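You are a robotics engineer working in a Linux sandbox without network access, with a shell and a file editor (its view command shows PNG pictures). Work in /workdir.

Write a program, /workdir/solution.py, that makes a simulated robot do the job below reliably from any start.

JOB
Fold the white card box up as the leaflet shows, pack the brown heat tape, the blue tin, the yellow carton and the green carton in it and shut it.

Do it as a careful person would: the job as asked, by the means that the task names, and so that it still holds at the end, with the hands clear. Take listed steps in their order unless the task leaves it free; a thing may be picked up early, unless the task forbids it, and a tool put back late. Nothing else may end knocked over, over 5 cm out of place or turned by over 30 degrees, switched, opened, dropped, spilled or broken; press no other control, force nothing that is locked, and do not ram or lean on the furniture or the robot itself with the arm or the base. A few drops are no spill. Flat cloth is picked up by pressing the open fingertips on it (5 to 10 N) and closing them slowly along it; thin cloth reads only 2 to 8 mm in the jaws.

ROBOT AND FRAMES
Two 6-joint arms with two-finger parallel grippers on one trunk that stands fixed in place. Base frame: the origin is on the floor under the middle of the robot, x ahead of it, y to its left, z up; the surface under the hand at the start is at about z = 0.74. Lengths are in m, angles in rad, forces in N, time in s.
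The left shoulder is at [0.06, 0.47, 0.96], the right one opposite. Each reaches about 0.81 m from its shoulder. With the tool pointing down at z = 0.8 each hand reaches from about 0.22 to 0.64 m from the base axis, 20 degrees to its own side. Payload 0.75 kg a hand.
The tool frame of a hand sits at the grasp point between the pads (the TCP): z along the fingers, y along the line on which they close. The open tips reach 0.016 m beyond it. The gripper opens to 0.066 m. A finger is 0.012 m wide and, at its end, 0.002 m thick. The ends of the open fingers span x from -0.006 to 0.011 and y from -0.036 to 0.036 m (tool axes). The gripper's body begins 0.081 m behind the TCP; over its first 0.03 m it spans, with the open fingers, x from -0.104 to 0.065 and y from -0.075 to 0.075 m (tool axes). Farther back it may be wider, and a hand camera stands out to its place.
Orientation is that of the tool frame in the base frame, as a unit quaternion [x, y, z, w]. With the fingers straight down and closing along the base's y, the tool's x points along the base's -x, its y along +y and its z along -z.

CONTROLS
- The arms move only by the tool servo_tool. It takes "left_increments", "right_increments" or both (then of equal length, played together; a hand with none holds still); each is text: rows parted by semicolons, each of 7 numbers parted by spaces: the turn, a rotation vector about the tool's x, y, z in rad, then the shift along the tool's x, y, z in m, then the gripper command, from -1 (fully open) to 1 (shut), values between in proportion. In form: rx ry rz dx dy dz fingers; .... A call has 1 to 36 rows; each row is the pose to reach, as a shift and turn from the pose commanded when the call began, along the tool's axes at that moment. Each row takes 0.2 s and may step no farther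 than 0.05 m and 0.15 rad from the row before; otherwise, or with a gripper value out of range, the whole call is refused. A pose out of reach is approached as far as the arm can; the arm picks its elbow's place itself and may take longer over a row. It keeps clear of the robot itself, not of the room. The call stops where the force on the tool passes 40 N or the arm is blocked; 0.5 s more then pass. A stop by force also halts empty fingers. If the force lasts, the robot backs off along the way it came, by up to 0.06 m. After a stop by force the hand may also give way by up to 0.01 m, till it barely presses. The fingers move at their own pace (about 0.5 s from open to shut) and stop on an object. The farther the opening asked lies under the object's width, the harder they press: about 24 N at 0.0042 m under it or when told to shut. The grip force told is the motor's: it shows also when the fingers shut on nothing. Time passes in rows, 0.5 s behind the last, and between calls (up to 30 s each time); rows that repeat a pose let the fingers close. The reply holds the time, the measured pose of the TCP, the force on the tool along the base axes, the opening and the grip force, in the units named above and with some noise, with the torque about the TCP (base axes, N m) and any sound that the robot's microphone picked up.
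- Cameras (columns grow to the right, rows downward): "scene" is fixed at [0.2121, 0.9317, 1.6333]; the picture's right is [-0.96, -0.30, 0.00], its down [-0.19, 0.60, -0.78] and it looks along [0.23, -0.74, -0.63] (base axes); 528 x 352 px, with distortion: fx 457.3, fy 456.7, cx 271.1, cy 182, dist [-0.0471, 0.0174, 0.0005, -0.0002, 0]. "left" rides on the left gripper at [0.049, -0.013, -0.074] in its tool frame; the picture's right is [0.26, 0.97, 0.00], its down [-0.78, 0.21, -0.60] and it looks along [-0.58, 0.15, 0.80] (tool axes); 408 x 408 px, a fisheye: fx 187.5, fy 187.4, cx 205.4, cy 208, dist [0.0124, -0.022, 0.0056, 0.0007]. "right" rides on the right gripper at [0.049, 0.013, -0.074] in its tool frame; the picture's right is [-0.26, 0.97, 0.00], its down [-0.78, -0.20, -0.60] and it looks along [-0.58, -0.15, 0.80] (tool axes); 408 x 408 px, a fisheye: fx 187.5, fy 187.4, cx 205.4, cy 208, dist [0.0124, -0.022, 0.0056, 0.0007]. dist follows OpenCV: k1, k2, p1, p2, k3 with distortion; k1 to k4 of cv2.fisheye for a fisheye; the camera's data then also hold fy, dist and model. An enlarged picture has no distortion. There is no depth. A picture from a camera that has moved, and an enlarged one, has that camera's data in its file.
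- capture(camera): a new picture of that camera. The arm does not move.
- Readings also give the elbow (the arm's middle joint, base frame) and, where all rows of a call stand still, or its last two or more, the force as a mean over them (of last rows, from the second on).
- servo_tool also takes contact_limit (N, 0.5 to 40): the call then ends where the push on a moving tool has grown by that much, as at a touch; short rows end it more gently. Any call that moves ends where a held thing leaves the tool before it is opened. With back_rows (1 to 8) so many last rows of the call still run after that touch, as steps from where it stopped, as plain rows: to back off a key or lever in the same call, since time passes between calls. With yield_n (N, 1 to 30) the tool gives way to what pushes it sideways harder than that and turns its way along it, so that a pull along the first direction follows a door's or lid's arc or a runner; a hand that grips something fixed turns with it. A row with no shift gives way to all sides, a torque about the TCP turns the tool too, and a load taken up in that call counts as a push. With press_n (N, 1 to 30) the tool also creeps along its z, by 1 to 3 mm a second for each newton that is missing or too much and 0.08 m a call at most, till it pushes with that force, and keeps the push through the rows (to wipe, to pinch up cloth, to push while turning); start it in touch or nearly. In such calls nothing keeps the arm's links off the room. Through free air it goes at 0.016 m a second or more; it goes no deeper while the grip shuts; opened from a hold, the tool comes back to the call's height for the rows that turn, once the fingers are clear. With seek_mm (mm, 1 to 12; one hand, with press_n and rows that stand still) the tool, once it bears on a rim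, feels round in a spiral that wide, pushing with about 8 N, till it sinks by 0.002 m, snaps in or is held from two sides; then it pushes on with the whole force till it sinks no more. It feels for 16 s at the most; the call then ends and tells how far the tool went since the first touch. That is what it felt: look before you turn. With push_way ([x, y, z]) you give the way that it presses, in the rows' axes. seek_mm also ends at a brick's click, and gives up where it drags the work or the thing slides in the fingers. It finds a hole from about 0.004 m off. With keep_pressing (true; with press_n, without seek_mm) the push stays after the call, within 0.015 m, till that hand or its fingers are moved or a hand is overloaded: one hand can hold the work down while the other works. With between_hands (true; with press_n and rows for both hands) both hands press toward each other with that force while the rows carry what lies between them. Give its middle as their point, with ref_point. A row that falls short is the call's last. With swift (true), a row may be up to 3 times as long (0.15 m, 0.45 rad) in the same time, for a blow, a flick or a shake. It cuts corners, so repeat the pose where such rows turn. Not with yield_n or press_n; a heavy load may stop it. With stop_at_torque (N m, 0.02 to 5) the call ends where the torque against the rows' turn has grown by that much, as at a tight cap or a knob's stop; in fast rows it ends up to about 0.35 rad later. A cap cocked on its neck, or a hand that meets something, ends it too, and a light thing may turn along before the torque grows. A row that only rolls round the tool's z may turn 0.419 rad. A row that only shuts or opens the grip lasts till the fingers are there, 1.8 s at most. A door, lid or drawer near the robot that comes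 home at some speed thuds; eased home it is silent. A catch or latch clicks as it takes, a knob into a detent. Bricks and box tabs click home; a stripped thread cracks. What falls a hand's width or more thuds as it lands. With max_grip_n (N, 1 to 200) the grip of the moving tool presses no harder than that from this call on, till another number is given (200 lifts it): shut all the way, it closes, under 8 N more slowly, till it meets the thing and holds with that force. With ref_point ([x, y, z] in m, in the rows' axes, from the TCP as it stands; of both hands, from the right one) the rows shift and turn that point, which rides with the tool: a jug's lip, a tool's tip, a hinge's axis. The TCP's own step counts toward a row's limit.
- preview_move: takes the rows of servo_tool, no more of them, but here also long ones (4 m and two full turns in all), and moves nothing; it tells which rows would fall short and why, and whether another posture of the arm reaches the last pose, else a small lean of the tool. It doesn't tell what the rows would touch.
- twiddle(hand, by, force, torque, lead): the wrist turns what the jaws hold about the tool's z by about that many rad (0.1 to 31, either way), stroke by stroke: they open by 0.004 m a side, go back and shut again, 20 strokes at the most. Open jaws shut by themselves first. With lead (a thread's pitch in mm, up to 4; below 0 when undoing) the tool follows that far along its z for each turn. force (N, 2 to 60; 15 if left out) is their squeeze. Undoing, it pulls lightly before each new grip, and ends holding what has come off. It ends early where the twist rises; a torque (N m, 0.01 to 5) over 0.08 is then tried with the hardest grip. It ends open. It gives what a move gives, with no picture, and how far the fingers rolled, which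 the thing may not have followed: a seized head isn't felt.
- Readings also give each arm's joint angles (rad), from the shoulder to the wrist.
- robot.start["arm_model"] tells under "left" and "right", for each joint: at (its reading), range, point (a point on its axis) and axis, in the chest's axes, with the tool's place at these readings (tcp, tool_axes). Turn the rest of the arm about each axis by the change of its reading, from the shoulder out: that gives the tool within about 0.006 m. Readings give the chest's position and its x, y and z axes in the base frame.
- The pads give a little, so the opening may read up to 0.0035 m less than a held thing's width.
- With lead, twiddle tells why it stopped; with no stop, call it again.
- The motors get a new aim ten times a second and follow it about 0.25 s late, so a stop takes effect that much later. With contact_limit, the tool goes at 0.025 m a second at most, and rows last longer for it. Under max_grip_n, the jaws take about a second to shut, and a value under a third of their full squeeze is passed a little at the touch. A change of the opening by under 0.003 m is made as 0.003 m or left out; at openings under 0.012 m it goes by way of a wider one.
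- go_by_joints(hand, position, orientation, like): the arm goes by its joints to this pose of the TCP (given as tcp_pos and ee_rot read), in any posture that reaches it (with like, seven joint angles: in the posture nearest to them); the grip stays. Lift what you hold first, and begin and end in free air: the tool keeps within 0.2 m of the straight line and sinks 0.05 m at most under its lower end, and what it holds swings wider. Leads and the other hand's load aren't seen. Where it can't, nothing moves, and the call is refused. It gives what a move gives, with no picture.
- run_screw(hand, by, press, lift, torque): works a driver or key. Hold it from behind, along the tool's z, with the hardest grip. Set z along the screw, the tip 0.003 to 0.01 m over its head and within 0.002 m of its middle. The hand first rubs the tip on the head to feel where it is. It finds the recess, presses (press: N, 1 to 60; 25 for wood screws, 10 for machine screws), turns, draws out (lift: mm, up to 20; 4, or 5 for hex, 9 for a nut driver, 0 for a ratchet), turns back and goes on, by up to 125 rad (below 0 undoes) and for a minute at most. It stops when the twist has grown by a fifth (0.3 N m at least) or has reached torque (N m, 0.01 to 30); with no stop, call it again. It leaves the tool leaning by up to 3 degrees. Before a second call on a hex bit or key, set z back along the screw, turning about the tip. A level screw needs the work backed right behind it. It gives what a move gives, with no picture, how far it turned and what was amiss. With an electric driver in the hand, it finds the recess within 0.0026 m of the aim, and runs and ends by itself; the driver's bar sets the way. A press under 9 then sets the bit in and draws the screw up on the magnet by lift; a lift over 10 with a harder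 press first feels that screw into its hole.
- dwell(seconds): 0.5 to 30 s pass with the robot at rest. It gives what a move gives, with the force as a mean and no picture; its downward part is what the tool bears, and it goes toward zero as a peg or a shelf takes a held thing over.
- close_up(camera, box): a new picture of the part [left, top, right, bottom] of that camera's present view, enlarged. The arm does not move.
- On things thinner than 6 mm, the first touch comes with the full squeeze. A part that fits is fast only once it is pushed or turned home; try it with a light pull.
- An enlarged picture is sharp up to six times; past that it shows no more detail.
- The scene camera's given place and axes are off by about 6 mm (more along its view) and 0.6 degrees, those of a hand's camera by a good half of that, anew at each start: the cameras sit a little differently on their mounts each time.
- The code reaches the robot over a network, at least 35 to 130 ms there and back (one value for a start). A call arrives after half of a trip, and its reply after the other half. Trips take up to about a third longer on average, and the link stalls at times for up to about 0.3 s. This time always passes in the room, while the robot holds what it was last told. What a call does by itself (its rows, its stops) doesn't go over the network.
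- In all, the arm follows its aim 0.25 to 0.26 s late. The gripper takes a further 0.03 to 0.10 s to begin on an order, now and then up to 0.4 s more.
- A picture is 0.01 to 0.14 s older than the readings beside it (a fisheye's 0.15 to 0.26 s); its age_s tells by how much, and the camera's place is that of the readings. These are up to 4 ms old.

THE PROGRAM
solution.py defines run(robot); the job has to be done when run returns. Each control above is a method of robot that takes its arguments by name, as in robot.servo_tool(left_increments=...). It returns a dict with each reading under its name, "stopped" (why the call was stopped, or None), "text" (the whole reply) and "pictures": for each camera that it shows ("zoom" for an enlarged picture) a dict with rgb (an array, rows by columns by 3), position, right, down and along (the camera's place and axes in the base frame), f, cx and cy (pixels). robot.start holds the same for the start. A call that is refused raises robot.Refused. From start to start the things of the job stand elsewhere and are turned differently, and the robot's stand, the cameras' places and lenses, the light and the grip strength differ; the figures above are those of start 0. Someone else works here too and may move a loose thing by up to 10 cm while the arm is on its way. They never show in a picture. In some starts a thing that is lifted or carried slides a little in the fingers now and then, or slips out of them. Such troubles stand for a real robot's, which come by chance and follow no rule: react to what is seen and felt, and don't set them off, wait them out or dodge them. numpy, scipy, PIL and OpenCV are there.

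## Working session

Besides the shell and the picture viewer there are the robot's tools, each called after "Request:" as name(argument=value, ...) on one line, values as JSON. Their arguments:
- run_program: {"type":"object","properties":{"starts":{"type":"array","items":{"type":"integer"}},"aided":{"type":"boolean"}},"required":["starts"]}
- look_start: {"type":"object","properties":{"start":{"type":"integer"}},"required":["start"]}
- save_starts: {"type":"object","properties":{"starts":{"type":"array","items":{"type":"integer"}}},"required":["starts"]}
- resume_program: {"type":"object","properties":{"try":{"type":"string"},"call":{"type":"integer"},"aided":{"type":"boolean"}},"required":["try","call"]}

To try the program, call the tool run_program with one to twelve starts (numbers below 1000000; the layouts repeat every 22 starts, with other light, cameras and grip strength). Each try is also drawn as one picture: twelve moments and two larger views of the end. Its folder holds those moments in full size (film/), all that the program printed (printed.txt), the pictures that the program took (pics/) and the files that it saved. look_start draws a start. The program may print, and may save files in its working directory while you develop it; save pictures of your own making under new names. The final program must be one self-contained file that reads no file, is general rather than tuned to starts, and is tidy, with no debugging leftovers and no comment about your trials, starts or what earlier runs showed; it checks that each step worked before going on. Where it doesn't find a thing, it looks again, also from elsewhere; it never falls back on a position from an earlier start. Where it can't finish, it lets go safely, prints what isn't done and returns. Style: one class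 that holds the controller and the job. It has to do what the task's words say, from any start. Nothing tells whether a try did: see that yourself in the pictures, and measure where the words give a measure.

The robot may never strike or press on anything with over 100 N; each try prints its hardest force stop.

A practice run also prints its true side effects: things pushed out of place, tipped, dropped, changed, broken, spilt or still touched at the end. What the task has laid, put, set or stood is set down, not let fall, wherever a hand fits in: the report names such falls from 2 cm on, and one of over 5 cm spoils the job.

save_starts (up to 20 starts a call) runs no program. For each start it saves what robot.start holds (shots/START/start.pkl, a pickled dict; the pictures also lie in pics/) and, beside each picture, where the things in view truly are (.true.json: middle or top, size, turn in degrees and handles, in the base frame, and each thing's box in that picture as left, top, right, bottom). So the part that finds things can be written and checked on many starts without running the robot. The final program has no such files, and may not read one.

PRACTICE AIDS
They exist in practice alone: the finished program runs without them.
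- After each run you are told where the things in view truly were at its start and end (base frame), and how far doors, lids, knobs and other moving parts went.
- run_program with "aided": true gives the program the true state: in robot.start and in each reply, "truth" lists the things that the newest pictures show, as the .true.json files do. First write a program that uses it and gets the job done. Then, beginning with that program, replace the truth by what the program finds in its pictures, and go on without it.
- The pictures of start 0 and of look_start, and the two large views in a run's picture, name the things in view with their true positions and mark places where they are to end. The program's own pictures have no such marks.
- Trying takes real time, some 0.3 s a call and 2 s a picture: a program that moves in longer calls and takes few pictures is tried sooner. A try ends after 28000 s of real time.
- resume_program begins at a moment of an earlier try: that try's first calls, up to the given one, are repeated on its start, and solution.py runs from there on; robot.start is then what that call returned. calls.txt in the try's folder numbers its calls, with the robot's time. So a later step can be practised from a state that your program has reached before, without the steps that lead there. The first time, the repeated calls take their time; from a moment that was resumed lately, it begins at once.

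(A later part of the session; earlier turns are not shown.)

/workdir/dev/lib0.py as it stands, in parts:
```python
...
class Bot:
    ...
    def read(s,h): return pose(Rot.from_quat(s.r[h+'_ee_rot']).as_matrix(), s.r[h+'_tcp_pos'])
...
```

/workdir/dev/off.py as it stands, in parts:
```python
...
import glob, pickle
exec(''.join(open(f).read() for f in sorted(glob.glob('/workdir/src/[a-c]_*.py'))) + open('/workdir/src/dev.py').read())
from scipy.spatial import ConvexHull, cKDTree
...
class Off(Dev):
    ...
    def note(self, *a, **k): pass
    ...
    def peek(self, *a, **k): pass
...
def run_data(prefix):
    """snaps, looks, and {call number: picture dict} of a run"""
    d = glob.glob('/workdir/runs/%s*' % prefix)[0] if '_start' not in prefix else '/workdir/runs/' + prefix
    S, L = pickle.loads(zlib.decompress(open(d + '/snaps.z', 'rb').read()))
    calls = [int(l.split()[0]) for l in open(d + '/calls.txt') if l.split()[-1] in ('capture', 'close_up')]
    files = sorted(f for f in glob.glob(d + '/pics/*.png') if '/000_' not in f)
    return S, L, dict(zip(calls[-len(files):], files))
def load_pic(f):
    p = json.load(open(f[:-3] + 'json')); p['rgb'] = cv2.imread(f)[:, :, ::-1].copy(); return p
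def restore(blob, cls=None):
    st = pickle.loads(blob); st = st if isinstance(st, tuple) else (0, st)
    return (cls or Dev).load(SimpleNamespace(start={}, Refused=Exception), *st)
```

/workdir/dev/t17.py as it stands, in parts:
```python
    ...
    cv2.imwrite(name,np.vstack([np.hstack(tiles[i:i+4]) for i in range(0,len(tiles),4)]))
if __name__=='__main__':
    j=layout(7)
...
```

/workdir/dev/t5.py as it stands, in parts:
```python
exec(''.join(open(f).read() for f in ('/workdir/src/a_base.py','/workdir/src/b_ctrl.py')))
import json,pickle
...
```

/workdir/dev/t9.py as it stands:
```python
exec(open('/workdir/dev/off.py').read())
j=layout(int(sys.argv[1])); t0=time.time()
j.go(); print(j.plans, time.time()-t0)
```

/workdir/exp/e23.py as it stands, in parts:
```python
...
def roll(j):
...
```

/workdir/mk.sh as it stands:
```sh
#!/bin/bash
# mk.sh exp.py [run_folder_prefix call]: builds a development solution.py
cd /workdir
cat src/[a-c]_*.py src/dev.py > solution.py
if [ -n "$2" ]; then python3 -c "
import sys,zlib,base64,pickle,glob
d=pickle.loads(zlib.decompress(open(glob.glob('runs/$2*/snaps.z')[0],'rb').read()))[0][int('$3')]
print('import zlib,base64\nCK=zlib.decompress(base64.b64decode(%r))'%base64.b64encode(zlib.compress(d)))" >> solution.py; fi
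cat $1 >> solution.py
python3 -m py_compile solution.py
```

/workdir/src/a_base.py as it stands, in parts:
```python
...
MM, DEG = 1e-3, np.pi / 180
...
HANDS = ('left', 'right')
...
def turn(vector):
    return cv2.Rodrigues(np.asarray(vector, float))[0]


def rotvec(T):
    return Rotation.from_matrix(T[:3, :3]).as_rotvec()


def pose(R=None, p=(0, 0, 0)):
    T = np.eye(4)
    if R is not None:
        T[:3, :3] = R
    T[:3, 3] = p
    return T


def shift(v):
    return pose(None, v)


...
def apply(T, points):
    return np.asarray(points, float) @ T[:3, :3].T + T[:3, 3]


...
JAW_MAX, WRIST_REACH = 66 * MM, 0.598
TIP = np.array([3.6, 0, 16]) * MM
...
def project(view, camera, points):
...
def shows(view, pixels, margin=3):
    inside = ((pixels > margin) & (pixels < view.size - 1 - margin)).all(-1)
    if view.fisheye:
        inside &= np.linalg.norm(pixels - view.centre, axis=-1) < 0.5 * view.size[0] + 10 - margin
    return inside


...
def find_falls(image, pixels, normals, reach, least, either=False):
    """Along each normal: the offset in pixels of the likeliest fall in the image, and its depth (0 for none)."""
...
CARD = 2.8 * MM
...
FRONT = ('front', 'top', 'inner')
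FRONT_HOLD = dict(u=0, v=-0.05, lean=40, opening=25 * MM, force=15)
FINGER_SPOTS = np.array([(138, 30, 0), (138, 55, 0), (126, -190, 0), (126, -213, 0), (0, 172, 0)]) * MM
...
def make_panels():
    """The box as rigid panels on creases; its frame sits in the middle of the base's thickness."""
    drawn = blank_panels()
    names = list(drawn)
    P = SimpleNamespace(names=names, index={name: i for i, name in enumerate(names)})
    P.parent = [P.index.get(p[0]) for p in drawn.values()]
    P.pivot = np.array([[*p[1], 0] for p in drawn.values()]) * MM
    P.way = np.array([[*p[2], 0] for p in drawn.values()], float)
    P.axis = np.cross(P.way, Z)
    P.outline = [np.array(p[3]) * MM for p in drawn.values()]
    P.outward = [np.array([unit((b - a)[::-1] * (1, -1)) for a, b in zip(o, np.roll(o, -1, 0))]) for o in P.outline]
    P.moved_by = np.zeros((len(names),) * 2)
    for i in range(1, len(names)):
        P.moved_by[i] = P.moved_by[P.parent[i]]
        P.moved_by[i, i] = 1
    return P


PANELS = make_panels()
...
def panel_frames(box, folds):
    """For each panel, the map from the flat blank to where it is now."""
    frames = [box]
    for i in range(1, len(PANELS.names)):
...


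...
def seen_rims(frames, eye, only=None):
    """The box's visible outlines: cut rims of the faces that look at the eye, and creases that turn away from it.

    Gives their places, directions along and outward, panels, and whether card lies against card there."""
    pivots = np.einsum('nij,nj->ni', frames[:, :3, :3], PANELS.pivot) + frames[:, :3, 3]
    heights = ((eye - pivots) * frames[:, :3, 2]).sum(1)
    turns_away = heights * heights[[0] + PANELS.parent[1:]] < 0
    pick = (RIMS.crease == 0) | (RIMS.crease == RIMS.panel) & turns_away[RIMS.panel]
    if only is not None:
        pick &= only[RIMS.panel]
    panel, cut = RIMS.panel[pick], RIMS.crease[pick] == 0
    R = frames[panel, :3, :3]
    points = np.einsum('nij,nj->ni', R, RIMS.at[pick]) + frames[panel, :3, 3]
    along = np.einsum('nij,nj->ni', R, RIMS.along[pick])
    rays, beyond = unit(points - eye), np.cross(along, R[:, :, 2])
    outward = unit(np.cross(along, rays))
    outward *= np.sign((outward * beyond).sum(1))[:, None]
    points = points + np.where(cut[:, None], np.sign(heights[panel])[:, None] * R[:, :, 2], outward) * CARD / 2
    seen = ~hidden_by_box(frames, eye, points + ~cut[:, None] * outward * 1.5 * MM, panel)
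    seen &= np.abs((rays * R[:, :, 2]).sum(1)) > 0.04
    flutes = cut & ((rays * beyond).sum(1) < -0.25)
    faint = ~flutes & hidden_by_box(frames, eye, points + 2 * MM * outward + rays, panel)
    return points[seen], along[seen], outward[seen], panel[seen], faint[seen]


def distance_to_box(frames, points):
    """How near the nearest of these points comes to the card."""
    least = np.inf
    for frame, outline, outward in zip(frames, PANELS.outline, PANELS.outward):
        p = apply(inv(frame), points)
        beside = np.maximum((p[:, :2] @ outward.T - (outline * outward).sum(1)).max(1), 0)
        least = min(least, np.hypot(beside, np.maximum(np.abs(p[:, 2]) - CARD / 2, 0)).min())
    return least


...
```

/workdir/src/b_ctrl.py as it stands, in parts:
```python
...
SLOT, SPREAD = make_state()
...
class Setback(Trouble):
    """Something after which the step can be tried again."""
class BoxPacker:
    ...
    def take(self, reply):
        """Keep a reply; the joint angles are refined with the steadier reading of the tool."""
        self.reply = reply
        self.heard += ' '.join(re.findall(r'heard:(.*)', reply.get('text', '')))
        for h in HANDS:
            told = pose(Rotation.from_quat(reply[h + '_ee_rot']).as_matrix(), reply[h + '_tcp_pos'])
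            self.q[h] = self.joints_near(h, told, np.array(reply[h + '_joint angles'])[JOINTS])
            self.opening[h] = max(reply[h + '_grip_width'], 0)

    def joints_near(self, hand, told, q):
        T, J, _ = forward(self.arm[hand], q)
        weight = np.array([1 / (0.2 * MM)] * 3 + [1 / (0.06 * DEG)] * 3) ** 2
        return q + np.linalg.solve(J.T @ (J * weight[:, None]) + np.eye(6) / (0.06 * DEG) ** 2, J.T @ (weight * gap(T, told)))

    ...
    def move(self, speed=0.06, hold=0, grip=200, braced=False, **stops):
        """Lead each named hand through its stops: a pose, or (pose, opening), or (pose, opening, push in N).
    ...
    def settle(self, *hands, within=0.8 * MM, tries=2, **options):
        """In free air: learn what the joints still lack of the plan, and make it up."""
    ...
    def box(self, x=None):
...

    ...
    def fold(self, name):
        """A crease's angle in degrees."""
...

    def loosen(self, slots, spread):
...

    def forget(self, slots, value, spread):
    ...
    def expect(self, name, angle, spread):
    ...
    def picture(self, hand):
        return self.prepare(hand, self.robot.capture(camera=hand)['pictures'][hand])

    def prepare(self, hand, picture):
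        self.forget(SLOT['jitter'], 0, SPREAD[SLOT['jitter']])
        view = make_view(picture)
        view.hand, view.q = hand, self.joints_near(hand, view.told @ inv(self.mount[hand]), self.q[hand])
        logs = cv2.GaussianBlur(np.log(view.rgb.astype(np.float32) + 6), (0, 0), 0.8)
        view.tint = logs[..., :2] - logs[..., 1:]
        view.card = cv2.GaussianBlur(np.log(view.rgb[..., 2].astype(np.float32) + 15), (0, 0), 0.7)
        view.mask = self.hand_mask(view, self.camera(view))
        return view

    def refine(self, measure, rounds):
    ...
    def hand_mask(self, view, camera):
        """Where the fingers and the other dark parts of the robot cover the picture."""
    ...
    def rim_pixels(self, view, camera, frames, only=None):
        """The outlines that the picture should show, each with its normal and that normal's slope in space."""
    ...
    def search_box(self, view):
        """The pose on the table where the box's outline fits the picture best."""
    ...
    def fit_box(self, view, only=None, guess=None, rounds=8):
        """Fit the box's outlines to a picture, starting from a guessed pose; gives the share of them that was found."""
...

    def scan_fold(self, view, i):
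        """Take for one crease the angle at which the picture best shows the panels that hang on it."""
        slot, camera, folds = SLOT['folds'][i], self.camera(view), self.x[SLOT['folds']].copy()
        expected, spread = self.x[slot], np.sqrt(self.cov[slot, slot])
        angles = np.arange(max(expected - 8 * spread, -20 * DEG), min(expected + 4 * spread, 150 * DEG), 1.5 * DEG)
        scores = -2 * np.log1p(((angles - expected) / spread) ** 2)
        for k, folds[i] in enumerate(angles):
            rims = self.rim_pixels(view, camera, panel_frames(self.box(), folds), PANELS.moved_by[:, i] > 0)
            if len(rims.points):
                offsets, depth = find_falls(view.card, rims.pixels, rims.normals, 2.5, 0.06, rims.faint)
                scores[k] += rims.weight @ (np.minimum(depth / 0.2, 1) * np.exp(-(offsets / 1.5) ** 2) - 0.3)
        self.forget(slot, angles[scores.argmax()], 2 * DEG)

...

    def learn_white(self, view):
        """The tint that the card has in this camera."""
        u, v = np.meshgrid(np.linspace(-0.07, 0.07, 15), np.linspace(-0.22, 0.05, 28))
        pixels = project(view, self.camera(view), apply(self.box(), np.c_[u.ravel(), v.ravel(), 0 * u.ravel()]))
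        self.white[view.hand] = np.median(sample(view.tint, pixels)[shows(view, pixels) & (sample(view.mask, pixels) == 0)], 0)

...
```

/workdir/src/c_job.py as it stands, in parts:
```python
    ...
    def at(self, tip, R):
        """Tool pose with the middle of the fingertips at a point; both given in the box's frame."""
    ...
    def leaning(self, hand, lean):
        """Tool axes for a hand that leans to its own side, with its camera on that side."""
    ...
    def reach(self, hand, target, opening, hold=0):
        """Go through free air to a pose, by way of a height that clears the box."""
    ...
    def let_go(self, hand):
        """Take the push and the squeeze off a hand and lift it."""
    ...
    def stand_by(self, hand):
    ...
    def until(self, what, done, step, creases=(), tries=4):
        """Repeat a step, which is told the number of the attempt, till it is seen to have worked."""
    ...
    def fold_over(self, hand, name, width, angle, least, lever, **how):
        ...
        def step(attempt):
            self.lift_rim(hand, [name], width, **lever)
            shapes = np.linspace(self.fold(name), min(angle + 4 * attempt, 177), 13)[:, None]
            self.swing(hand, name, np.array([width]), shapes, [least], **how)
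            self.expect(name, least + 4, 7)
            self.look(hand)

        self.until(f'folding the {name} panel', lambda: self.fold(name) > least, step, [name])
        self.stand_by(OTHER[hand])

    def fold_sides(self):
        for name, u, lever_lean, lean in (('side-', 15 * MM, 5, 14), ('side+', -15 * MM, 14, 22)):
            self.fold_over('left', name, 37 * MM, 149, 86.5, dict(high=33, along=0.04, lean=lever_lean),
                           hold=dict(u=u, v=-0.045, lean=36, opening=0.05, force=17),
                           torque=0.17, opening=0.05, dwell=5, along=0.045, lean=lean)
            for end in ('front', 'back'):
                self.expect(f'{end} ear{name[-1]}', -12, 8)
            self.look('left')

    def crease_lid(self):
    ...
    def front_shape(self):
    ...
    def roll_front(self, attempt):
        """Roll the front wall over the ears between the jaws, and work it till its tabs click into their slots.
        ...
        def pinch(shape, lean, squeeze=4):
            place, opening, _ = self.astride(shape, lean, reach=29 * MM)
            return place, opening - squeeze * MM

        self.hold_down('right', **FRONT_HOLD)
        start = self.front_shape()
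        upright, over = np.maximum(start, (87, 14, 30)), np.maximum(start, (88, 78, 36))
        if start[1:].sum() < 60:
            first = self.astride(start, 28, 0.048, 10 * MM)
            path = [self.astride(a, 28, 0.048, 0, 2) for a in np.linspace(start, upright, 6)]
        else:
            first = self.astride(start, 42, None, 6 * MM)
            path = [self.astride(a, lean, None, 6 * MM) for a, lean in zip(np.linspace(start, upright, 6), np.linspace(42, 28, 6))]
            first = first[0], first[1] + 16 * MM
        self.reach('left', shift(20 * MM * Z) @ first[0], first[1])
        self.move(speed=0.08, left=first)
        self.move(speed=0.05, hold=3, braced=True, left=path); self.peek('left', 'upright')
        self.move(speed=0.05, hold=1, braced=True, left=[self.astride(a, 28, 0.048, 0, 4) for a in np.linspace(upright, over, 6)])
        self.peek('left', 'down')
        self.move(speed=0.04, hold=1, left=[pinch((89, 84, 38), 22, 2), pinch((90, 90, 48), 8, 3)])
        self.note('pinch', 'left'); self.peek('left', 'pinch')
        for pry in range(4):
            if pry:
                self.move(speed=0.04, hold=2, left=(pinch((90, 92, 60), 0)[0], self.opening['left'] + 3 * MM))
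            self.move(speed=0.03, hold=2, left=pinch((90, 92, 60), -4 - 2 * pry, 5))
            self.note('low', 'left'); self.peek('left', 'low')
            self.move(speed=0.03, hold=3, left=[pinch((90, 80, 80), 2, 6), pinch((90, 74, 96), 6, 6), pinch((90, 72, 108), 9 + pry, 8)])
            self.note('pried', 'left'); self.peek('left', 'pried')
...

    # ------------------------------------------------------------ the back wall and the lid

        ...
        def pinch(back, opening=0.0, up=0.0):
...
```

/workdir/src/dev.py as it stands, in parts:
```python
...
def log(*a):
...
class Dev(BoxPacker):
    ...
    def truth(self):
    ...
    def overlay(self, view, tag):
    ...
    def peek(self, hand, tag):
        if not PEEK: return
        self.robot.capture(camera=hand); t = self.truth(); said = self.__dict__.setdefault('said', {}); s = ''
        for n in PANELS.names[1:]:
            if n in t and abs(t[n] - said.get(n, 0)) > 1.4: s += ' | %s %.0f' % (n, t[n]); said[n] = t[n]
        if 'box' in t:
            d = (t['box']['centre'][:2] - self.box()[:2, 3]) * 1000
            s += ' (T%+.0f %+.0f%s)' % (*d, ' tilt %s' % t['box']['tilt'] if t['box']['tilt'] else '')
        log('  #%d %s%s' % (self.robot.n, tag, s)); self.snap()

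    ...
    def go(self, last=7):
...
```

View /workdir/tmp/m.png

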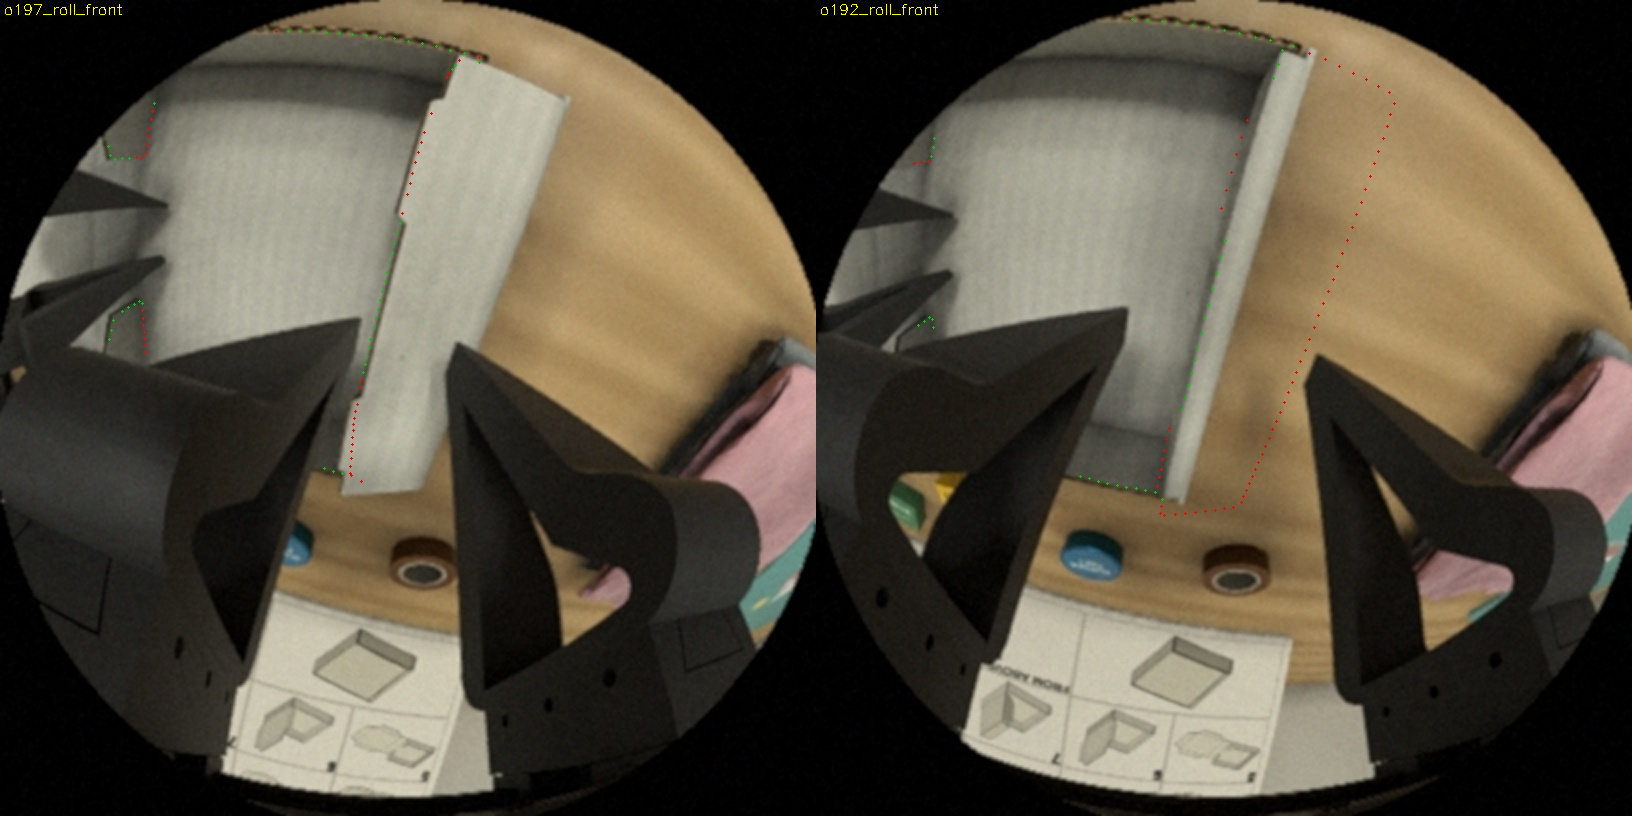

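```bash
cd /workdir && python3 - <<'E'
s=open('src/b_ctrl.py').read()
a=s.index('    def scan_fold(self, view, i):'); b=s.index('    def learn_white')
new='''    def scan_folds(self, view, creases, shapes, within, reach):
        """Take for some creases those of the given angles at which the picture best shows the panels that hang on them."""
        slots, camera, folds = SLOT['folds'][creases], self.camera(view), self.x[SLOT['folds']].copy()
        odd = (shapes - self.x[slots]) / np.sqrt(self.cov[slots, slots])
        likely = (np.abs(odd) < within).all(1)
        shapes, scores = shapes[likely], -2 * np.log1p(odd[likely] ** 2).sum(1)
        for k, folds[creases] in enumerate(shapes):
            rims = self.rim_pixels(view, camera, panel_frames(self.box(), folds), PANELS.moved_by[:, creases[0]] > 0)
            if len(rims.points):
                offsets, depth = find_falls(view.card, rims.pixels, rims.normals, reach, 0.06, rims.faint)
                scores[k] += rims.weight @ (np.minimum(depth / 0.2, 1) * np.exp(-(offsets / (0.6 * reach)) ** 2) - 0.3)
        self.forget(slots, shapes[scores.argmax()], 2.5 * DEG)

    def look(self, hand, slid=3 * MM):
        """Take a picture and learn from it where the box is now, and the angles that are in doubt."""
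        view = self.picture(hand)
        self.loosen(SLOT['box'][[0, 1, 5]], slid * np.array([1, 1, 8]))
        before = self.x.copy(), self.cov.copy()
        guess = self.search_box(view) if slid > 30 * MM else None
        if guess is not None:
            self.x[SLOT['box'][[0, 1, 5]]] = *guess[:2, 3], rotvec(guess)[2]
        if self.doubtful().any():
            self.fit_box(view, PANELS.moved_by @ self.doubtful() == 0, guess)
            guess = None
        if self.doubtful()[PANELS.index['front']]:
            self.scan_folds(view, [PANELS.index[name] for name in FRONT], FRONT_SHAPES, 2.5, 5)
        for i in np.flatnonzero(self.doubtful()):
            self.scan_folds(view, [i], np.arange(-60, 130, 1.5)[:, None] * DEG, 6, 2.5)
        if self.fit_box(view, None, guess) < 0.45:
            self.x, self.cov = before
            raise Setback('the box is not where it was')
        return view

    def doubtful(self):
        return np.diag(self.cov)[SLOT['folds']] > (3.5 * DEG) ** 2

'''
s=s[:a]+new+s[b:]
s=s.replace('''        self.reply = reply
        self.heard += ' '.join(re.findall(r'heard:(.*)', reply.get('text', '')))
''','''        self.reply = self.listen(reply)
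''').replace('''    def joints_near(self, hand, told, q):''','''    def listen(self, reply):
        self.heard += ' '.join(re.findall(r'heard:(.*)', reply.get('text', '')))
        return reply

    def joints_near(self, hand, told, q):''').replace("self.robot.capture(camera=hand)['pictures'][hand]","self.listen(self.robot.capture(camera=hand))['pictures'][hand]")
open('src/b_ctrl.py','w').write(s)

s=open('src/a_base.py').read()
s=s.replace('''FRONT_HOLD =''','''LOCKED = (90, 79, 101)
FRONT_SHAPES = DEG * np.array([LOCKED] + [(front, top, bend - top) for front in range(0, 76, 3) for bend in range(0, 141, 3)
                                          for top in [np.clip(0.62 * (bend - 15), 2, 60)]])
FRONT_HOLD =''')
open('src/a_base.py','w').write(s)

s=open('src/dev.py').read()
s=s.replace("        self.robot.capture(camera=hand); t = self.truth()","        n0 = len(self.heard); self.listen(self.robot.capture(camera=hand)); tag += self.heard[n0:]; t = self.truth()")
open('src/dev.py','w').write(s)

s=open('src/c_job.py').read()
a=s.index("        self.move(speed=0.04, hold=1, left=[pinch((89, 84, 38)"); b=s.index('    # ------------------------------------------------------------ the back wall and the lid')
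new='''        self.move(speed=0.04, hold=2, left=[pinch((89, 84, 38), 22, 2), pinch((90, 90, 48), 8, 3), pinch((90, 92, 60), -5, 5)])
        self.note('low', 'left'); self.peek('left', 'low')
        grip = pinch((90, 92, 60), -5, 0)
        outer = apply(grip[0], TIP + self.crease('front', towards=-X).outer * grip[1] / 2 * Y)
        for pry in range(4):
            width = self.opening['left']
            if pry:
                self.move(speed=0.03, hold=2, left=[leaned(3, width, 0), leaned(-6, width + MM, 0)])
                self.move(speed=0.03, hold=2, left=leaned(-6, width, 6 * MM))
            self.move(speed=0.02, hold=4, left=[leaned(lean, w, 6 * MM) for lean, w in zip((-2, 1, 3, 4), np.linspace(width, 9 * MM, 5)[1:])])
            self.note('pried', 'left'); self.peek('left', 'pried')
            if self.opening['left'] < 10 * MM:
                break
        self.move(speed=0.02, hold=4, left=leaned(-5, 9 * MM, 6 * MM))
        self.note('back', 'left'); self.peek('left', 'back')
        self.move(speed=0.01, hold=5, grip=6, left=(*leaned(-3, 9 * MM, 6 * MM)[:2], -10 * Z))
        self.note('light', 'left'); self.peek('left', 'light')
        held = leaned(0, 9 * MM, 0)[0]
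        self.move(speed=0.03, hold=2, left=[(held, 12 * MM), (shift(10 * MM * Z) @ held, 14 * MM), (shift(22 * MM * Z) @ held, JAW_MAX)])
        self.move(speed=0.08, hold=2, left=shift(65 * MM * Z) @ held)
        for name, angle, spread in zip(FRONT, (70, 65, 75), (14, 12, 20)):
            self.expect(name, angle, spread)
        for side in '+-':
            self.expect('front ear' + side, 89, 3)
        self.look('left')

    def seat_front(self, attempt):
        """Press the rolled wall down till its tabs click home."""
        self.stand_by('right')
        on = self.at((0, 0.066, 0.0405), self.leaning('left', 0))
        self.reach('left', shift(8 * MM * Z) @ on, JAW_MAX)
        self.settle('left', within=1.5 * MM, tries=1)
        self.move(speed=0.015, hold=4, left=[on] + [(on, None, -force * Z) for force in np.linspace(0, 20 + 4 * attempt, 5)])
        self.note('seat', 'left'); self.peek('left', 'seat')
        self.let_go('left')

    def fold_front(self):
        self.heard = ''
        self.until('raising the front wall', lambda: self.fold('front') > 25, self.raise_front, FRONT)
        self.until('rolling the front wall over', lambda: self.fold('front') > 82 and self.front_shape().sum() > 255, self.roll_front, FRONT)
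        self.until('locking the front wall', lambda: self.heard.count('click') >= 2, self.seat_front, tries=3)
        for hand in HANDS:
            self.stand_by(hand)

'''
s=s[:a]+new+s[b:]
s=s.replace('''            return place, opening - squeeze * MM

''','''            return place, opening - squeeze * MM

        def leaned(lean, width, squeeze):
            crease = self.crease('front', towards=-X)
            R = crease.frame[:3, :3] @ turn(Y * lean * DEG) @ crease.upright
            return pose(R, outer - R @ (TIP + crease.outer * width / 2 * Y)), width - squeeze

''')
open('src/c_job.py','w').write(s)
E
cat > exp/e41.py <<'E'


def job(j):
    j.free_x = .6
    j.roll_front(0)
    log(j.heard)
    j.seat_front(0)
    log(j.heard)
    j.look('left')
E
cat > dev/t19.py <<'E'
exec(open('/workdir/dev/off.py').read())
import time
for run in ('063_start7','064_start7'):
    S,L,P=run_data(run)
    l=L[-1]; j=restore(l['state'],BoxPacker if 0 else Dev)
    for name, angle, spread in zip(FRONT, (70, 65, 75), (14, 12, 20)): j.expect(name, angle, spread)
    j.picture=lambda hand: j.prepare(hand, load_pic(P[l['n']]))
    t=time.time(); BoxPacker.look(j,'left'); print(run, j.front_shape(), [l['truth'].get(n) for n in FRONT], time.time()-t)
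E
python3 dev/t19.py; ./mk.sh exp/e41.py 061 165
```

```text
063_start7 [53.1 52.7 48.3] [50.8, 57.1, 45.4] 1.480180263519287
064_start7 [57.2 53.9 48.0] [89.4, 75.6, 103.0] 1.4818181991577148
```

```bash
cd /workdir && cat > dev/t19.py <<'E'
exec(open('/workdir/dev/off.py').read())
import time
ims=[]
for run in ('063_start7','064_start7'):
    S,L,P=run_data(run)
    l=L[-1]; j=restore(l['state'])
    print(P[l['n']])
    for name, angle, spread in zip(FRONT, (70, 65, 75), (14, 12, 20)): j.expect(name, angle, spread)
    view=j.prepare('left', load_pic(P[l['n']]))
    j.loosen(SLOT['box'][[0, 1, 5]], 3*MM * np.array([1, 1, 8]))
    j.fit_box(view, PANELS.moved_by @ j.doubtful() == 0)
    folds=j.x[SLOT['folds']].copy(); cr=[PANELS.index[n] for n in FRONT]
    for sh in (LOCKED,(57,54,48),(51,57,45)):
        folds[cr]=np.array(sh)*DEG
        rims = j.rim_pixels(view, j.camera(view), panel_frames(j.box(), folds), PANELS.moved_by[:, cr[0]] > 0)
        offsets, depth = find_falls(view.card, rims.pixels, rims.normals, 5, 0.06, rims.faint)
        g=np.minimum(depth / 0.2, 1) * np.exp(-(offsets / 3) ** 2)
        print(sh,len(g),rims.weight@(g-.3))
        view.rims=rims; view.hit=g>.3; j.overlay(view,'x'); ims.append(cv2.imread('o%03d_x.jpg'%j.robot.n)); os.remove('o%03d_x.jpg'%j.robot.n)
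cv2.imwrite('tmp/m.png',cv2.resize(np.vstack([np.hstack(ims[:3]),np.hstack(ims[3:])]),None,fx=.75,fy=.75))
E
python3 dev/t19.py
```

```text
/workdir/runs/063_start7/pics/235_left.png
(90, 79, 101) 44 -4.850611265175337
(57, 54, 48) 70 9.11219640540834
(51, 57, 45) 77 11.407349976921884
/workdir/runs/064_start7/pics/230_left.png
(90, 79, 101) 92 -10.400613764928025
(57, 54, 48) 48 6.209203519034801
(51, 57, 45) 82 -15.787205161822097
```

View /workdir/tmp/m.png

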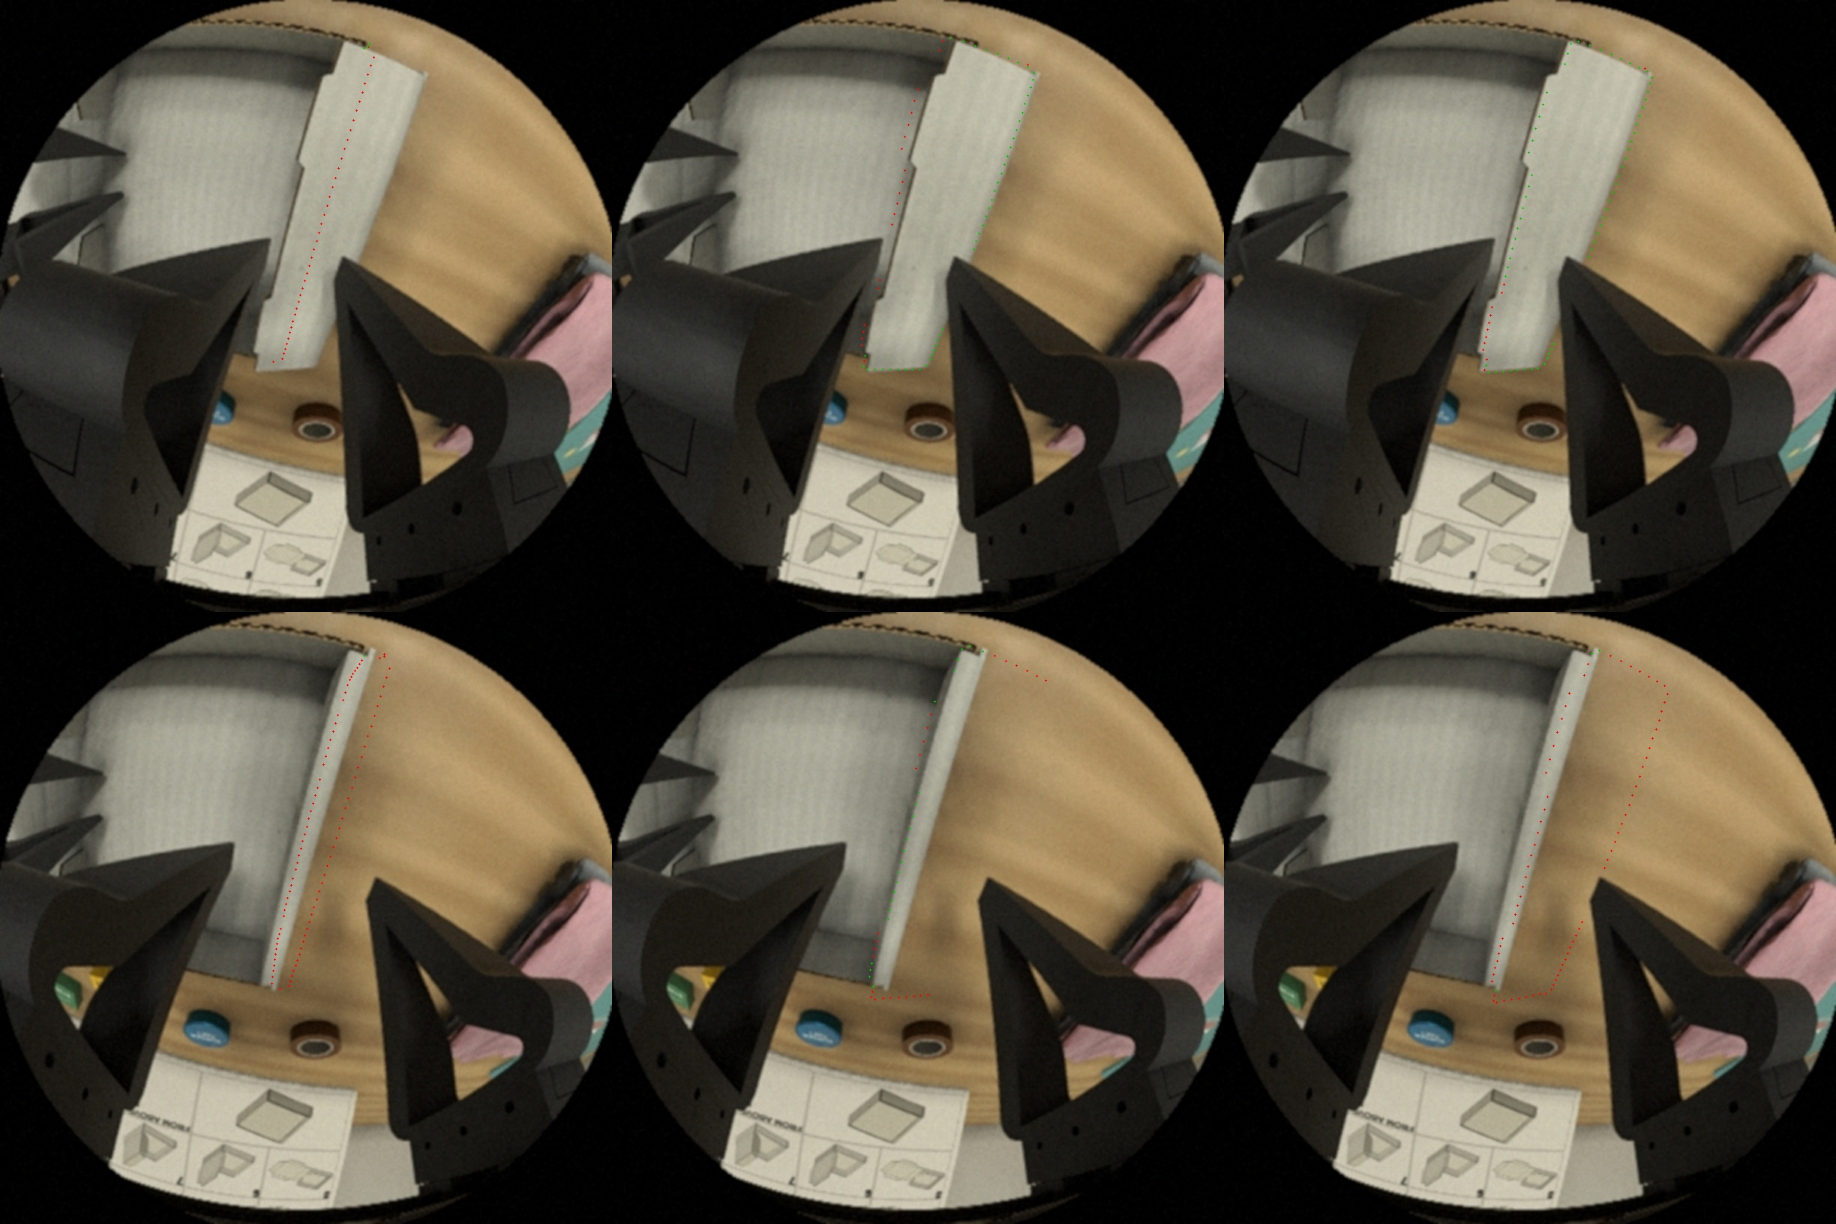

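```bash
cd /workdir && python3 - <<'E'
s=open('src/b_ctrl.py').read()
a=s.index('    def scan_folds(self'); b=s.index('    def doubtful(self)')
new='''    def scan_folds(self, view, creases, shapes, within, reach):
        """Take for some creases those of the given angles at which the picture best shows the panels that hang on them."""
        slots, camera, folds = SLOT['folds'][creases], self.camera(view), self.x[SLOT['folds']].copy()
        moved = PANELS.moved_by[:, creases[0]] > 0
        white = np.clip(1.5 - np.abs(view.tint - self.white[view.hand]).max(2) / 0.12, -1, 1)
        white *= view.free * (1 - silhouette(view, camera, self.frames(), ~moved))
        odd = (shapes - self.x[slots]) / np.sqrt(self.cov[slots, slots])
        likely = (np.abs(odd) < within).all(1)
        shapes, scores = shapes[likely], -2 * np.log1p(odd[likely] ** 2).sum(1)
        for k, folds[creases] in enumerate(shapes):
            frames = panel_frames(self.box(), folds)
            rims = self.rim_pixels(view, camera, frames, moved)
            scores[k] += 0.01 * (white * silhouette(view, camera, frames, moved)).sum()
            if len(rims.points):
                offsets, depth = find_falls(view.card, rims.pixels, rims.normals, reach, 0.06, rims.faint)
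                scores[k] += rims.weight @ (np.minimum(depth / 0.2, 1) * np.exp(-(offsets / (0.6 * reach)) ** 2) - 0.3)
        self.forget(slots, shapes[scores.argmax()], 2.5 * DEG)

    def look(self, hand, slid=3 * MM):
        """Take a picture and learn from it where the box is now, and the angles that are in doubt."""
        view = self.picture(hand)
        self.loosen(SLOT['box'][[0, 1, 5]], slid * np.array([1, 1, 8]))
        before, doubtful = (self.x.copy(), self.cov.copy()), self.doubtful()
        if slid > 30 * MM:
            guess = self.search_box(view)
            self.x[SLOT['box'][[0, 1, 5]]] = *guess[:2, 3], rotvec(guess)[2]
            self.fit_box(view, PANELS.moved_by @ doubtful == 0, guess)
        rough = self.x.copy(), self.cov.copy()
        if doubtful.any():
            self.fit_box(view, PANELS.moved_by @ doubtful == 0)
            if doubtful[PANELS.index['front']]:
                self.scan_folds(view, [PANELS.index[name] for name in FRONT], FRONT_SHAPES, 2.5, 5)
            for i in np.flatnonzero(self.doubtful()):
                self.scan_folds(view, [i], np.arange(-60, 130, 1.5)[:, None] * DEG, 6, 2.5)
            angles, (self.x, self.cov) = self.x[SLOT['folds'][doubtful]], rough
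            self.forget(SLOT['folds'][doubtful], angles, 2.5 * DEG)
        if self.fit_box(view) < 0.45:
            self.x, self.cov = before
            raise Setback('the box is not where it was')
        return view

'''
s=s[:a]+new+s[b:]
s=s.replace('''        view.mask = self.hand_mask(view, self.camera(view))
''','''        view.mask = self.hand_mask(view, self.camera(view))
        view.free = (view.mask == 0) & shows(view, np.indices(view.mask.shape)[::-1].transpose(1, 2, 0))
''')
open('src/b_ctrl.py','w').write(s)

s=open('src/a_base.py').read()
s=s.replace("    seen &= np.abs((rays * R[:, :, 2]).sum(1)) > 0.04\n","    seen &= ~cut | (np.abs((rays * R[:, :, 2]).sum(1)) > 0.04)\n")
s=s.replace('''def distance_to_box(frames, points):''','''def silhouette(view, camera, frames, only):
    """Where these panels cover the picture."""
    image = np.zeros(view.rgb.shape[:2], np.uint8)
    for i in np.flatnonzero(only):
        pixels = project(view, camera, apply(frames[i], PANELS.faces[i]))
        for face in np.round(8 * np.clip(pixels, -2000, 2000)).astype(np.int32):
            cv2.fillPoly(image, [face], 1, shift=3)
    return image


def distance_to_box(frames, points):''')
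s=s.replace('''    P.moved_by = np.zeros''','''    rings = [np.concatenate([np.linspace(a, b, 6, endpoint=False) for a, b in zip(o, np.roll(o, -1, 0))]) for o in P.outline]
    P.faces = [np.array([np.c_[ring, np.full(len(ring), w)] for w in (-CARD / 2, CARD / 2)]) for ring in rings]
    P.moved_by = np.zeros''')
open('src/a_base.py','w').write(s)
E
cat > dev/t20.py <<'E'
"""replay looks offline: python3 dev/t20.py run [run...]  (prints fold errors)"""
exec(open('/workdir/dev/off.py').read())
import time
def replay(run, show=None):
    S,L,P=run_data(run); out=[]
    for l in L:
        if l['n'] not in P or show and l['n'] not in show: continue
        j=restore(l['state']); d=j.doubtful()
        if not d.any() and not show: continue
        if l['who']=='roll_front':
            for name, angle, spread in zip(FRONT, (70, 65, 75), (14, 12, 20)): j.expect(name, angle, spread)
            d=j.doubtful()
        prior={n:j.fold(n) for n in PANELS.names}
        def pic(hand): j.view=j.prepare(hand, load_pic(P[l['n']])); return j.view
        j.picture=pic; t=time.time(); f=''
        try: BoxPacker.look(j,l['hand'],l['slid'])
        except Setback: f=' FAILED'
        v=j.view; T=l['truth']; s=''
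        for n,dd in zip(PANELS.names,d):
            if n in T and (dd or abs(j.fold(n)-T[n])>4): s+=' | %s %.0f>%.0f/T%.0f%s'%(n,prior[n],j.fold(n),T[n],' !!' if abs(j.fold(n)-T[n])>4 and n not in('top',) else '')
        out.append('%s #%d %s fit %.2f %.1fs%s%s'%(run,l['n'],l['who'],v.hit@v.rims.weight/(v.rims.weight.sum()+3),time.time()-t,s,f))
        if show: j.robot.n=l['n']; j.overlay(v,'x'); os.rename('o%03d_x.jpg'%l['n'],'tmp/o%s_%03d.jpg'%(run,l['n']))
    return out
if __name__=='__main__':
    from multiprocessing import Pool
    runs=[a for a in sys.argv[1:] if '_start' in a]; show=[int(a) for a in sys.argv[1:] if a.isdigit()]
    with Pool(4) as p:
        for o in p.starmap(replay,[(r,show) for r in runs]): print('\n'.join(o))
E
nproc; python3 dev/t20.py 061_start7 063_start7 064_start7
```

```text
2
061_start7 #44 stroke fit 0.97 0.7s | side- 10>14/T13
061_start7 #56 step fit 0.84 0.6s | side- 90>90/T87 | front ear- 0>0/T-19 !! | back ear- -0>-0/T-19 !!
061_start7 #59 fold_sides fit 0.92 0.4s | front ear- -12>-18/T-19 | back ear- -12>-18/T-19
061_start7 #68 stroke fit 0.96 0.3s | side+ 10>4/T4
061_start7 #75 stroke fit 0.96 0.3s | side+ 10>10/T9
061_start7 #88 step fit 0.78 0.3s | side+ 90>86/T85 | front ear+ 0>0/T-11 !! | back ear+ -0>-0/T-11 !!
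061_start7 #97 step fit 0.73 0.3s | side+ 90>90/T90 | front ear+ -11>-10/T-22 !! | back ear+ -11>-11/T-22 !!
061_start7 #100 fold_sides fit 0.88 0.4s | front ear+ -12>-22/T-22 | back ear+ -12>-5/T-22 !!
061_start7 #107 fold_ear fit 0.49 0.2s | back ear+ -22>-24/T-22
061_start7 #111 fold_ear fit 0.82 0.2s | back ear+ 84>90/T89
061_start7 #113 fold_ear fit 0.82 0.2s | back ear- -19>-19/T-19
061_start7 #117 fold_ear fit 0.82 0.2s | back ear- 84>92/T90
061_start7 #126 fold_ear fit 0.84 0.2s | front ear+ -22>-21/T-22
061_start7 #130 fold_ear fit 0.77 0.2s | front ear+ 84>93/T92
061_start7 #132 fold_ear fit 0.89 0.2s | front ear- -18>-19/T-18
061_start7 #136 fold_ear fit 0.85 0.2s | front ear- 84>92/T90
061_start7 #140 square_side fit 0.79 0.2s | side- 89>89/T88
061_start7 #144 square_side fit 0.76 0.2s | side+ 89>92/T90
061_start7 #155 stroke fit 0.88 0.3s | inner 10>12/T10
061_start7 #165 raise_front fit 0.79 0.3s | front 45>47/T46 | inner 23>14/T13
061_start7 #199 roll_front fit 0.84 1.0s | front 70>52/T51 | top 65>58/T56 | inner 75>50/T52
061_start7 #231 roll_front fit 0.08 1.0s | front 70>70/T42 !! | top 65>65/T25 | inner 75>75/T96 !! | back 0>0/T18 !! FAILED
061_start7 #287 stroke fit 0.76 0.3s | wing- 10>-8/T1 !!
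061_start7 #294 stroke fit 0.78 0.3s | wing- 10>-2/T0
061_start7 #301 stroke fit 0.78 0.3s | wing- 10>-2/T0
061_start7 #308 stroke fit 0.81 0.3s | wing- 10>-1/T0
061_start7 #315 stroke fit 0.79 0.3s | wing- 10>-0/T0
061_start7 #322 stroke fit 0.79 0.3s | wing- 10>-2/T0
061_start7 #329 stroke fit 0.79 0.3s | wing- 10>-1/T0
061_start7 #336 stroke fit 0.79 0.3s | wing- 10>-1/T0
061_start7 #343 stroke fit 0.79 0.3s | wing- 10>-1/T0
061_start7 #350 stroke fit 0.78 0.3s | wing- 10>-1/T0
063_start7 #197 roll_front fit 0.78 1.5s | front 70>52/T51 | top 65>53/T57 | inner 75>48/T45
064_start7 #192 roll_front fit 0.74 1.4s | front 70>90/T89 | top 65>79/T76 | inner 75>101/T103
```

```bash
cd /workdir && python3 - <<'E'
s=open('src/c_job.py').read()
s=s.replace('''            self.expect(name, least + 4, 7)
            self.look(hand)
''','''            self.expect(name, least + 4, 7)
            for ear, parent in zip(PANELS.names, PANELS.parent):
                if parent == PANELS.index[name]:
                    self.expect(ear, -17, 8)
            self.look(hand)
''').replace('''            for end in ('front', 'back'):
                self.expect(f'{end} ear{name[-1]}', -12, 8)
            self.look('left')
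''','')
open('src/c_job.py','w').write(s)
E
./mk.sh exp/e41.py 061 165
```

```text
(no output)
```

Request:
resume_program(try="061_start7", call=165, aided=true)

```text
start 7: the program ran to its end; ended at 382 s after 25 calls; force stops 0; side effects: none; picture: runs/065_start7/film.png
truly, at the start (base frame, m): white card box middle [0.401, 0.051, 0.741], turned 175.0 degrees; brown heat tape middle [0.572, 0.182, 0.748], turned -19.0 degrees; white card box inside top [0.401, 0.05, 0.743], turned 175.0 degrees; blue tin middle [0.584, 0.081, 0.748], turned -91.0 degrees; yellow carton middle [0.565, -0.011, 0.748], turned -175.0 degrees; green carton middle [0.591, -0.101, 0.748], turned 74.0 degrees; white card box right lid wing middle [0.295, -0.119, 0.741], turned to 0.0 degrees (shut 90.0, open 0.0); white card box lid middle [0.386, -0.124, 0.741], turned to 0.0 degrees (shut 90.0, open 0.0); white card box lid flap middle [0.379, -0.205, 0.741], turned to 0.0 degrees (shut 90.0, open 0.0); white card box right back ear middle [0.293, -0.03, 0.741], turned to 0.0 degrees (shut 90.0, open 0.0); white card box back wall middle [0.393, -0.039, 0.741], turned to -0.0 degrees (shut 90.0, open 0.0); brass thumb nut middle [0.325, -0.313, 0.773], turned -90.0 degrees; white card box right front ear middle [0.309, 0.151, 0.741], turned to 0.0 degrees (shut 90.0, open 0.0); white card box left lid wing middle [0.476, -0.135, 0.741], turned to 0.0 degrees (shut 90.0, open 0.0); white card box wall top middle [0.411, 0.164, 0.741], turned to 0.0 degrees (shut 90.0, open 0.0); white card box front wall middle [0.409, 0.142, 0.741], turned to -0.0 degrees (shut 90.0, open 0.0)
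truly, at the end (base frame, m): white card box middle [0.389, 0.054, 0.742], turned 180.0 degrees; brown heat tape middle [0.572, 0.182, 0.748], turned -19.0 degrees; white card box inside top [0.389, 0.052, 0.743], turned 180.0 degrees; blue tin middle [0.584, 0.081, 0.748], turned -91.0 degrees; yellow carton middle [0.565, -0.011, 0.748], turned -175.0 degrees; green carton middle [0.591, -0.101, 0.748], turned 74.0 degrees; white card box wall top middle [0.389, 0.123, 0.78], turned to 90.4 degrees (shut 90.0, open 0.0); white card box inner wall middle [0.389, 0.119, 0.761], turned to 88.5 degrees (shut 90.0, open 0.0); white card box front wall middle [0.389, 0.126, 0.761], turned to 89.2 degrees (shut 90.0, open 0.0); brass thumb nut middle [0.325, -0.313, 0.773], turned -90.0 degrees; white card box right side middle [0.307, 0.054, 0.761], turned to 88.9 degrees (shut 90.0, open 0.0); white card box left side middle [0.471, 0.054, 0.761], turned to 89.9 degrees (shut 90.0, open 0.0); foam ring middle [0.367, -0.435, 0.768], turned -90.0 degrees; white card box right back ear middle [0.329, -0.014, 0.761], turned to 89.5 degrees (shut 90.0, open 0.0); white card box left back ear middle [0.449, -0.015, 0.76], turned to 88.8 degrees (shut 90.0, open 0.0); foam ring middle [0.443, -0.435, 0.768], turned -90.0 degrees
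truly, parts that move: white card box right lid wing turns from 90 (shut) to 0 (open) degrees: 0 at the start, 0 to 0 on the way, 0 at the end; white card box lid turns from 90 (shut) to 0 (open) degrees: 0 at the start, 0 to 0 on the way, -0 at the end; white card box lid flap turns from 90 (shut) to 0 (open) degrees: 0 at the start, 0 to 0 on the way, 0 at the end; white card box right back ear turns from 90 (shut) to 0 (open) degrees: 0 at the start, 0 to 89.5 on the way, 89.5 at the end; white card box back wall turns from 90 (shut) to 0 (open) degrees: -0 at the start, -0 to 0.3 on the way, 0.1 at the end; white card box right front ear turns from 90 (shut) to 0 (open) degrees: 0 at the start, 0 to 92.2 on the way, 89.5 at the end; white card box left lid wing turns from 90 (shut) to 0 (open) degrees: 0 at the start, 0 to 0 on the way, 0 at the end; white card box wall top turns from 90 (shut) to 0 (open) degrees: 0 at the start, 0 to 97.9 on the way, 90.4 at the end
```

```bash
cd /workdir && cat runs/065*/log.txt
```

```text
  #169 upright | front 91 | top 11 | inner 24 (T+6 +0)
  #171 down | front 87 | top 84 | inner 30 (T+6 +0)
   #172 low l w 19.9/11N miss [-0.5  0.5  2.7] F [-10  12   7]
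  #173 low | front 91 | top 98 | inner 55 | side- 90 | front ear+ 90 | front ear- 92 (T+6 +0)
   #174 pried l w 8.7/25N miss [-0.5 -1.7  3.7] F [ 5 -7 -1]
  #175 pried | top 70 | inner 110 | side- 88 | front ear- 90 (T+6 +0)
  #176 heard: click, click
   #176 back l w 8.9/26N miss [-0.2 -1.5  3.8] F [-8 11  7]
  #177 back | top 80 | inner 101 (T+6 -1)
   #178 light l w 9.2/8N miss [-0.2 -1.8  3.2] F [ 4 -5  9]
  #179 light (T+6 -1)
#182 roll_front l 384 52 -0.0 fit 0.79/80 (T+5 +1 +0) | front 89 | inner 100
 click, click
   #187 seat l w 66.0/0N miss [-1.0  0.8 -2.9] F [ 1 -1 24]
  #188 seat | top 90 | inner 89 (T+5 +2)
 click, click
#190 job l 385 54 -0.3 fit 0.65/169 (T+4 +0 +0) | top 79/T90 | inner 101/T88
CHECKPOINT end call 190 t 381.8
```

```bash
cd /workdir && python3 - <<'E'
s=open('src/c_job.py').read()
s=s.replace('''        self.move(speed=0.01, hold=5, grip=6, left=(*leaned(-3, 9 * MM, 6 * MM)[:2], -10 * Z))
        self.note('light', 'left'); self.peek('left', 'light')
''','')
s=s.replace("left=path); self.peek('left', 'upright')","left=path)")
s=s.replace('''        self.note('seat', 'left'); self.peek('left', 'seat')
        self.let_go('left')
''','''        self.note('seat', 'left'); self.peek('left', 'seat')
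        self.let_go('left')
        self.seated = attempt > 1 or self.heard.count('click') >= 2
        for name in FRONT:
            self.expect(name, 90, 2)
''').replace('''        self.heard = ''
        self.until('raising the front wall\'''','''        self.heard, self.seated = '', False
        self.until('raising the front wall\'''').replace("lambda: self.heard.count('click') >= 2, self.seat_front, tries=3)","lambda: self.seated, self.seat_front)")
open('src/c_job.py','w').write(s)
E
grep -n "def fold_front" -A9 src/c_job.py
cat > exp/e42.py <<'E'


def job(j):
    j.free_x = .6
    j.go()
E
./mk.sh exp/e42.py 061 165 && python3 dev/t9.py 2>&1 | tail -30
```

```text
459:    def fold_front(self):
460-        self.heard, self.seated = '', False
461-        self.until('raising the front wall', lambda: self.fold('front') > 25, self.raise_front, FRONT)
462-        self.until('rolling the front wall over', lambda: self.fold('front') > 82 and self.front_shape().sum() > 255, self.roll_front, FRONT)
463-        self.until('locking the front wall', lambda: self.seated, self.seat_front)
464-        for hand in HANDS:
465-            self.stand_by(hand)
466-
467-    # ------------------------------------------------------------ the back wall and the lid
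468-
Traceback (most recent call last):
  File "/workdir/dev/t9.py", line 2, in <module>
    j=layout(int(sys.argv[1])); t0=time.time()
                 ~~~~~~~~^^^
IndexError: list index out of range
```

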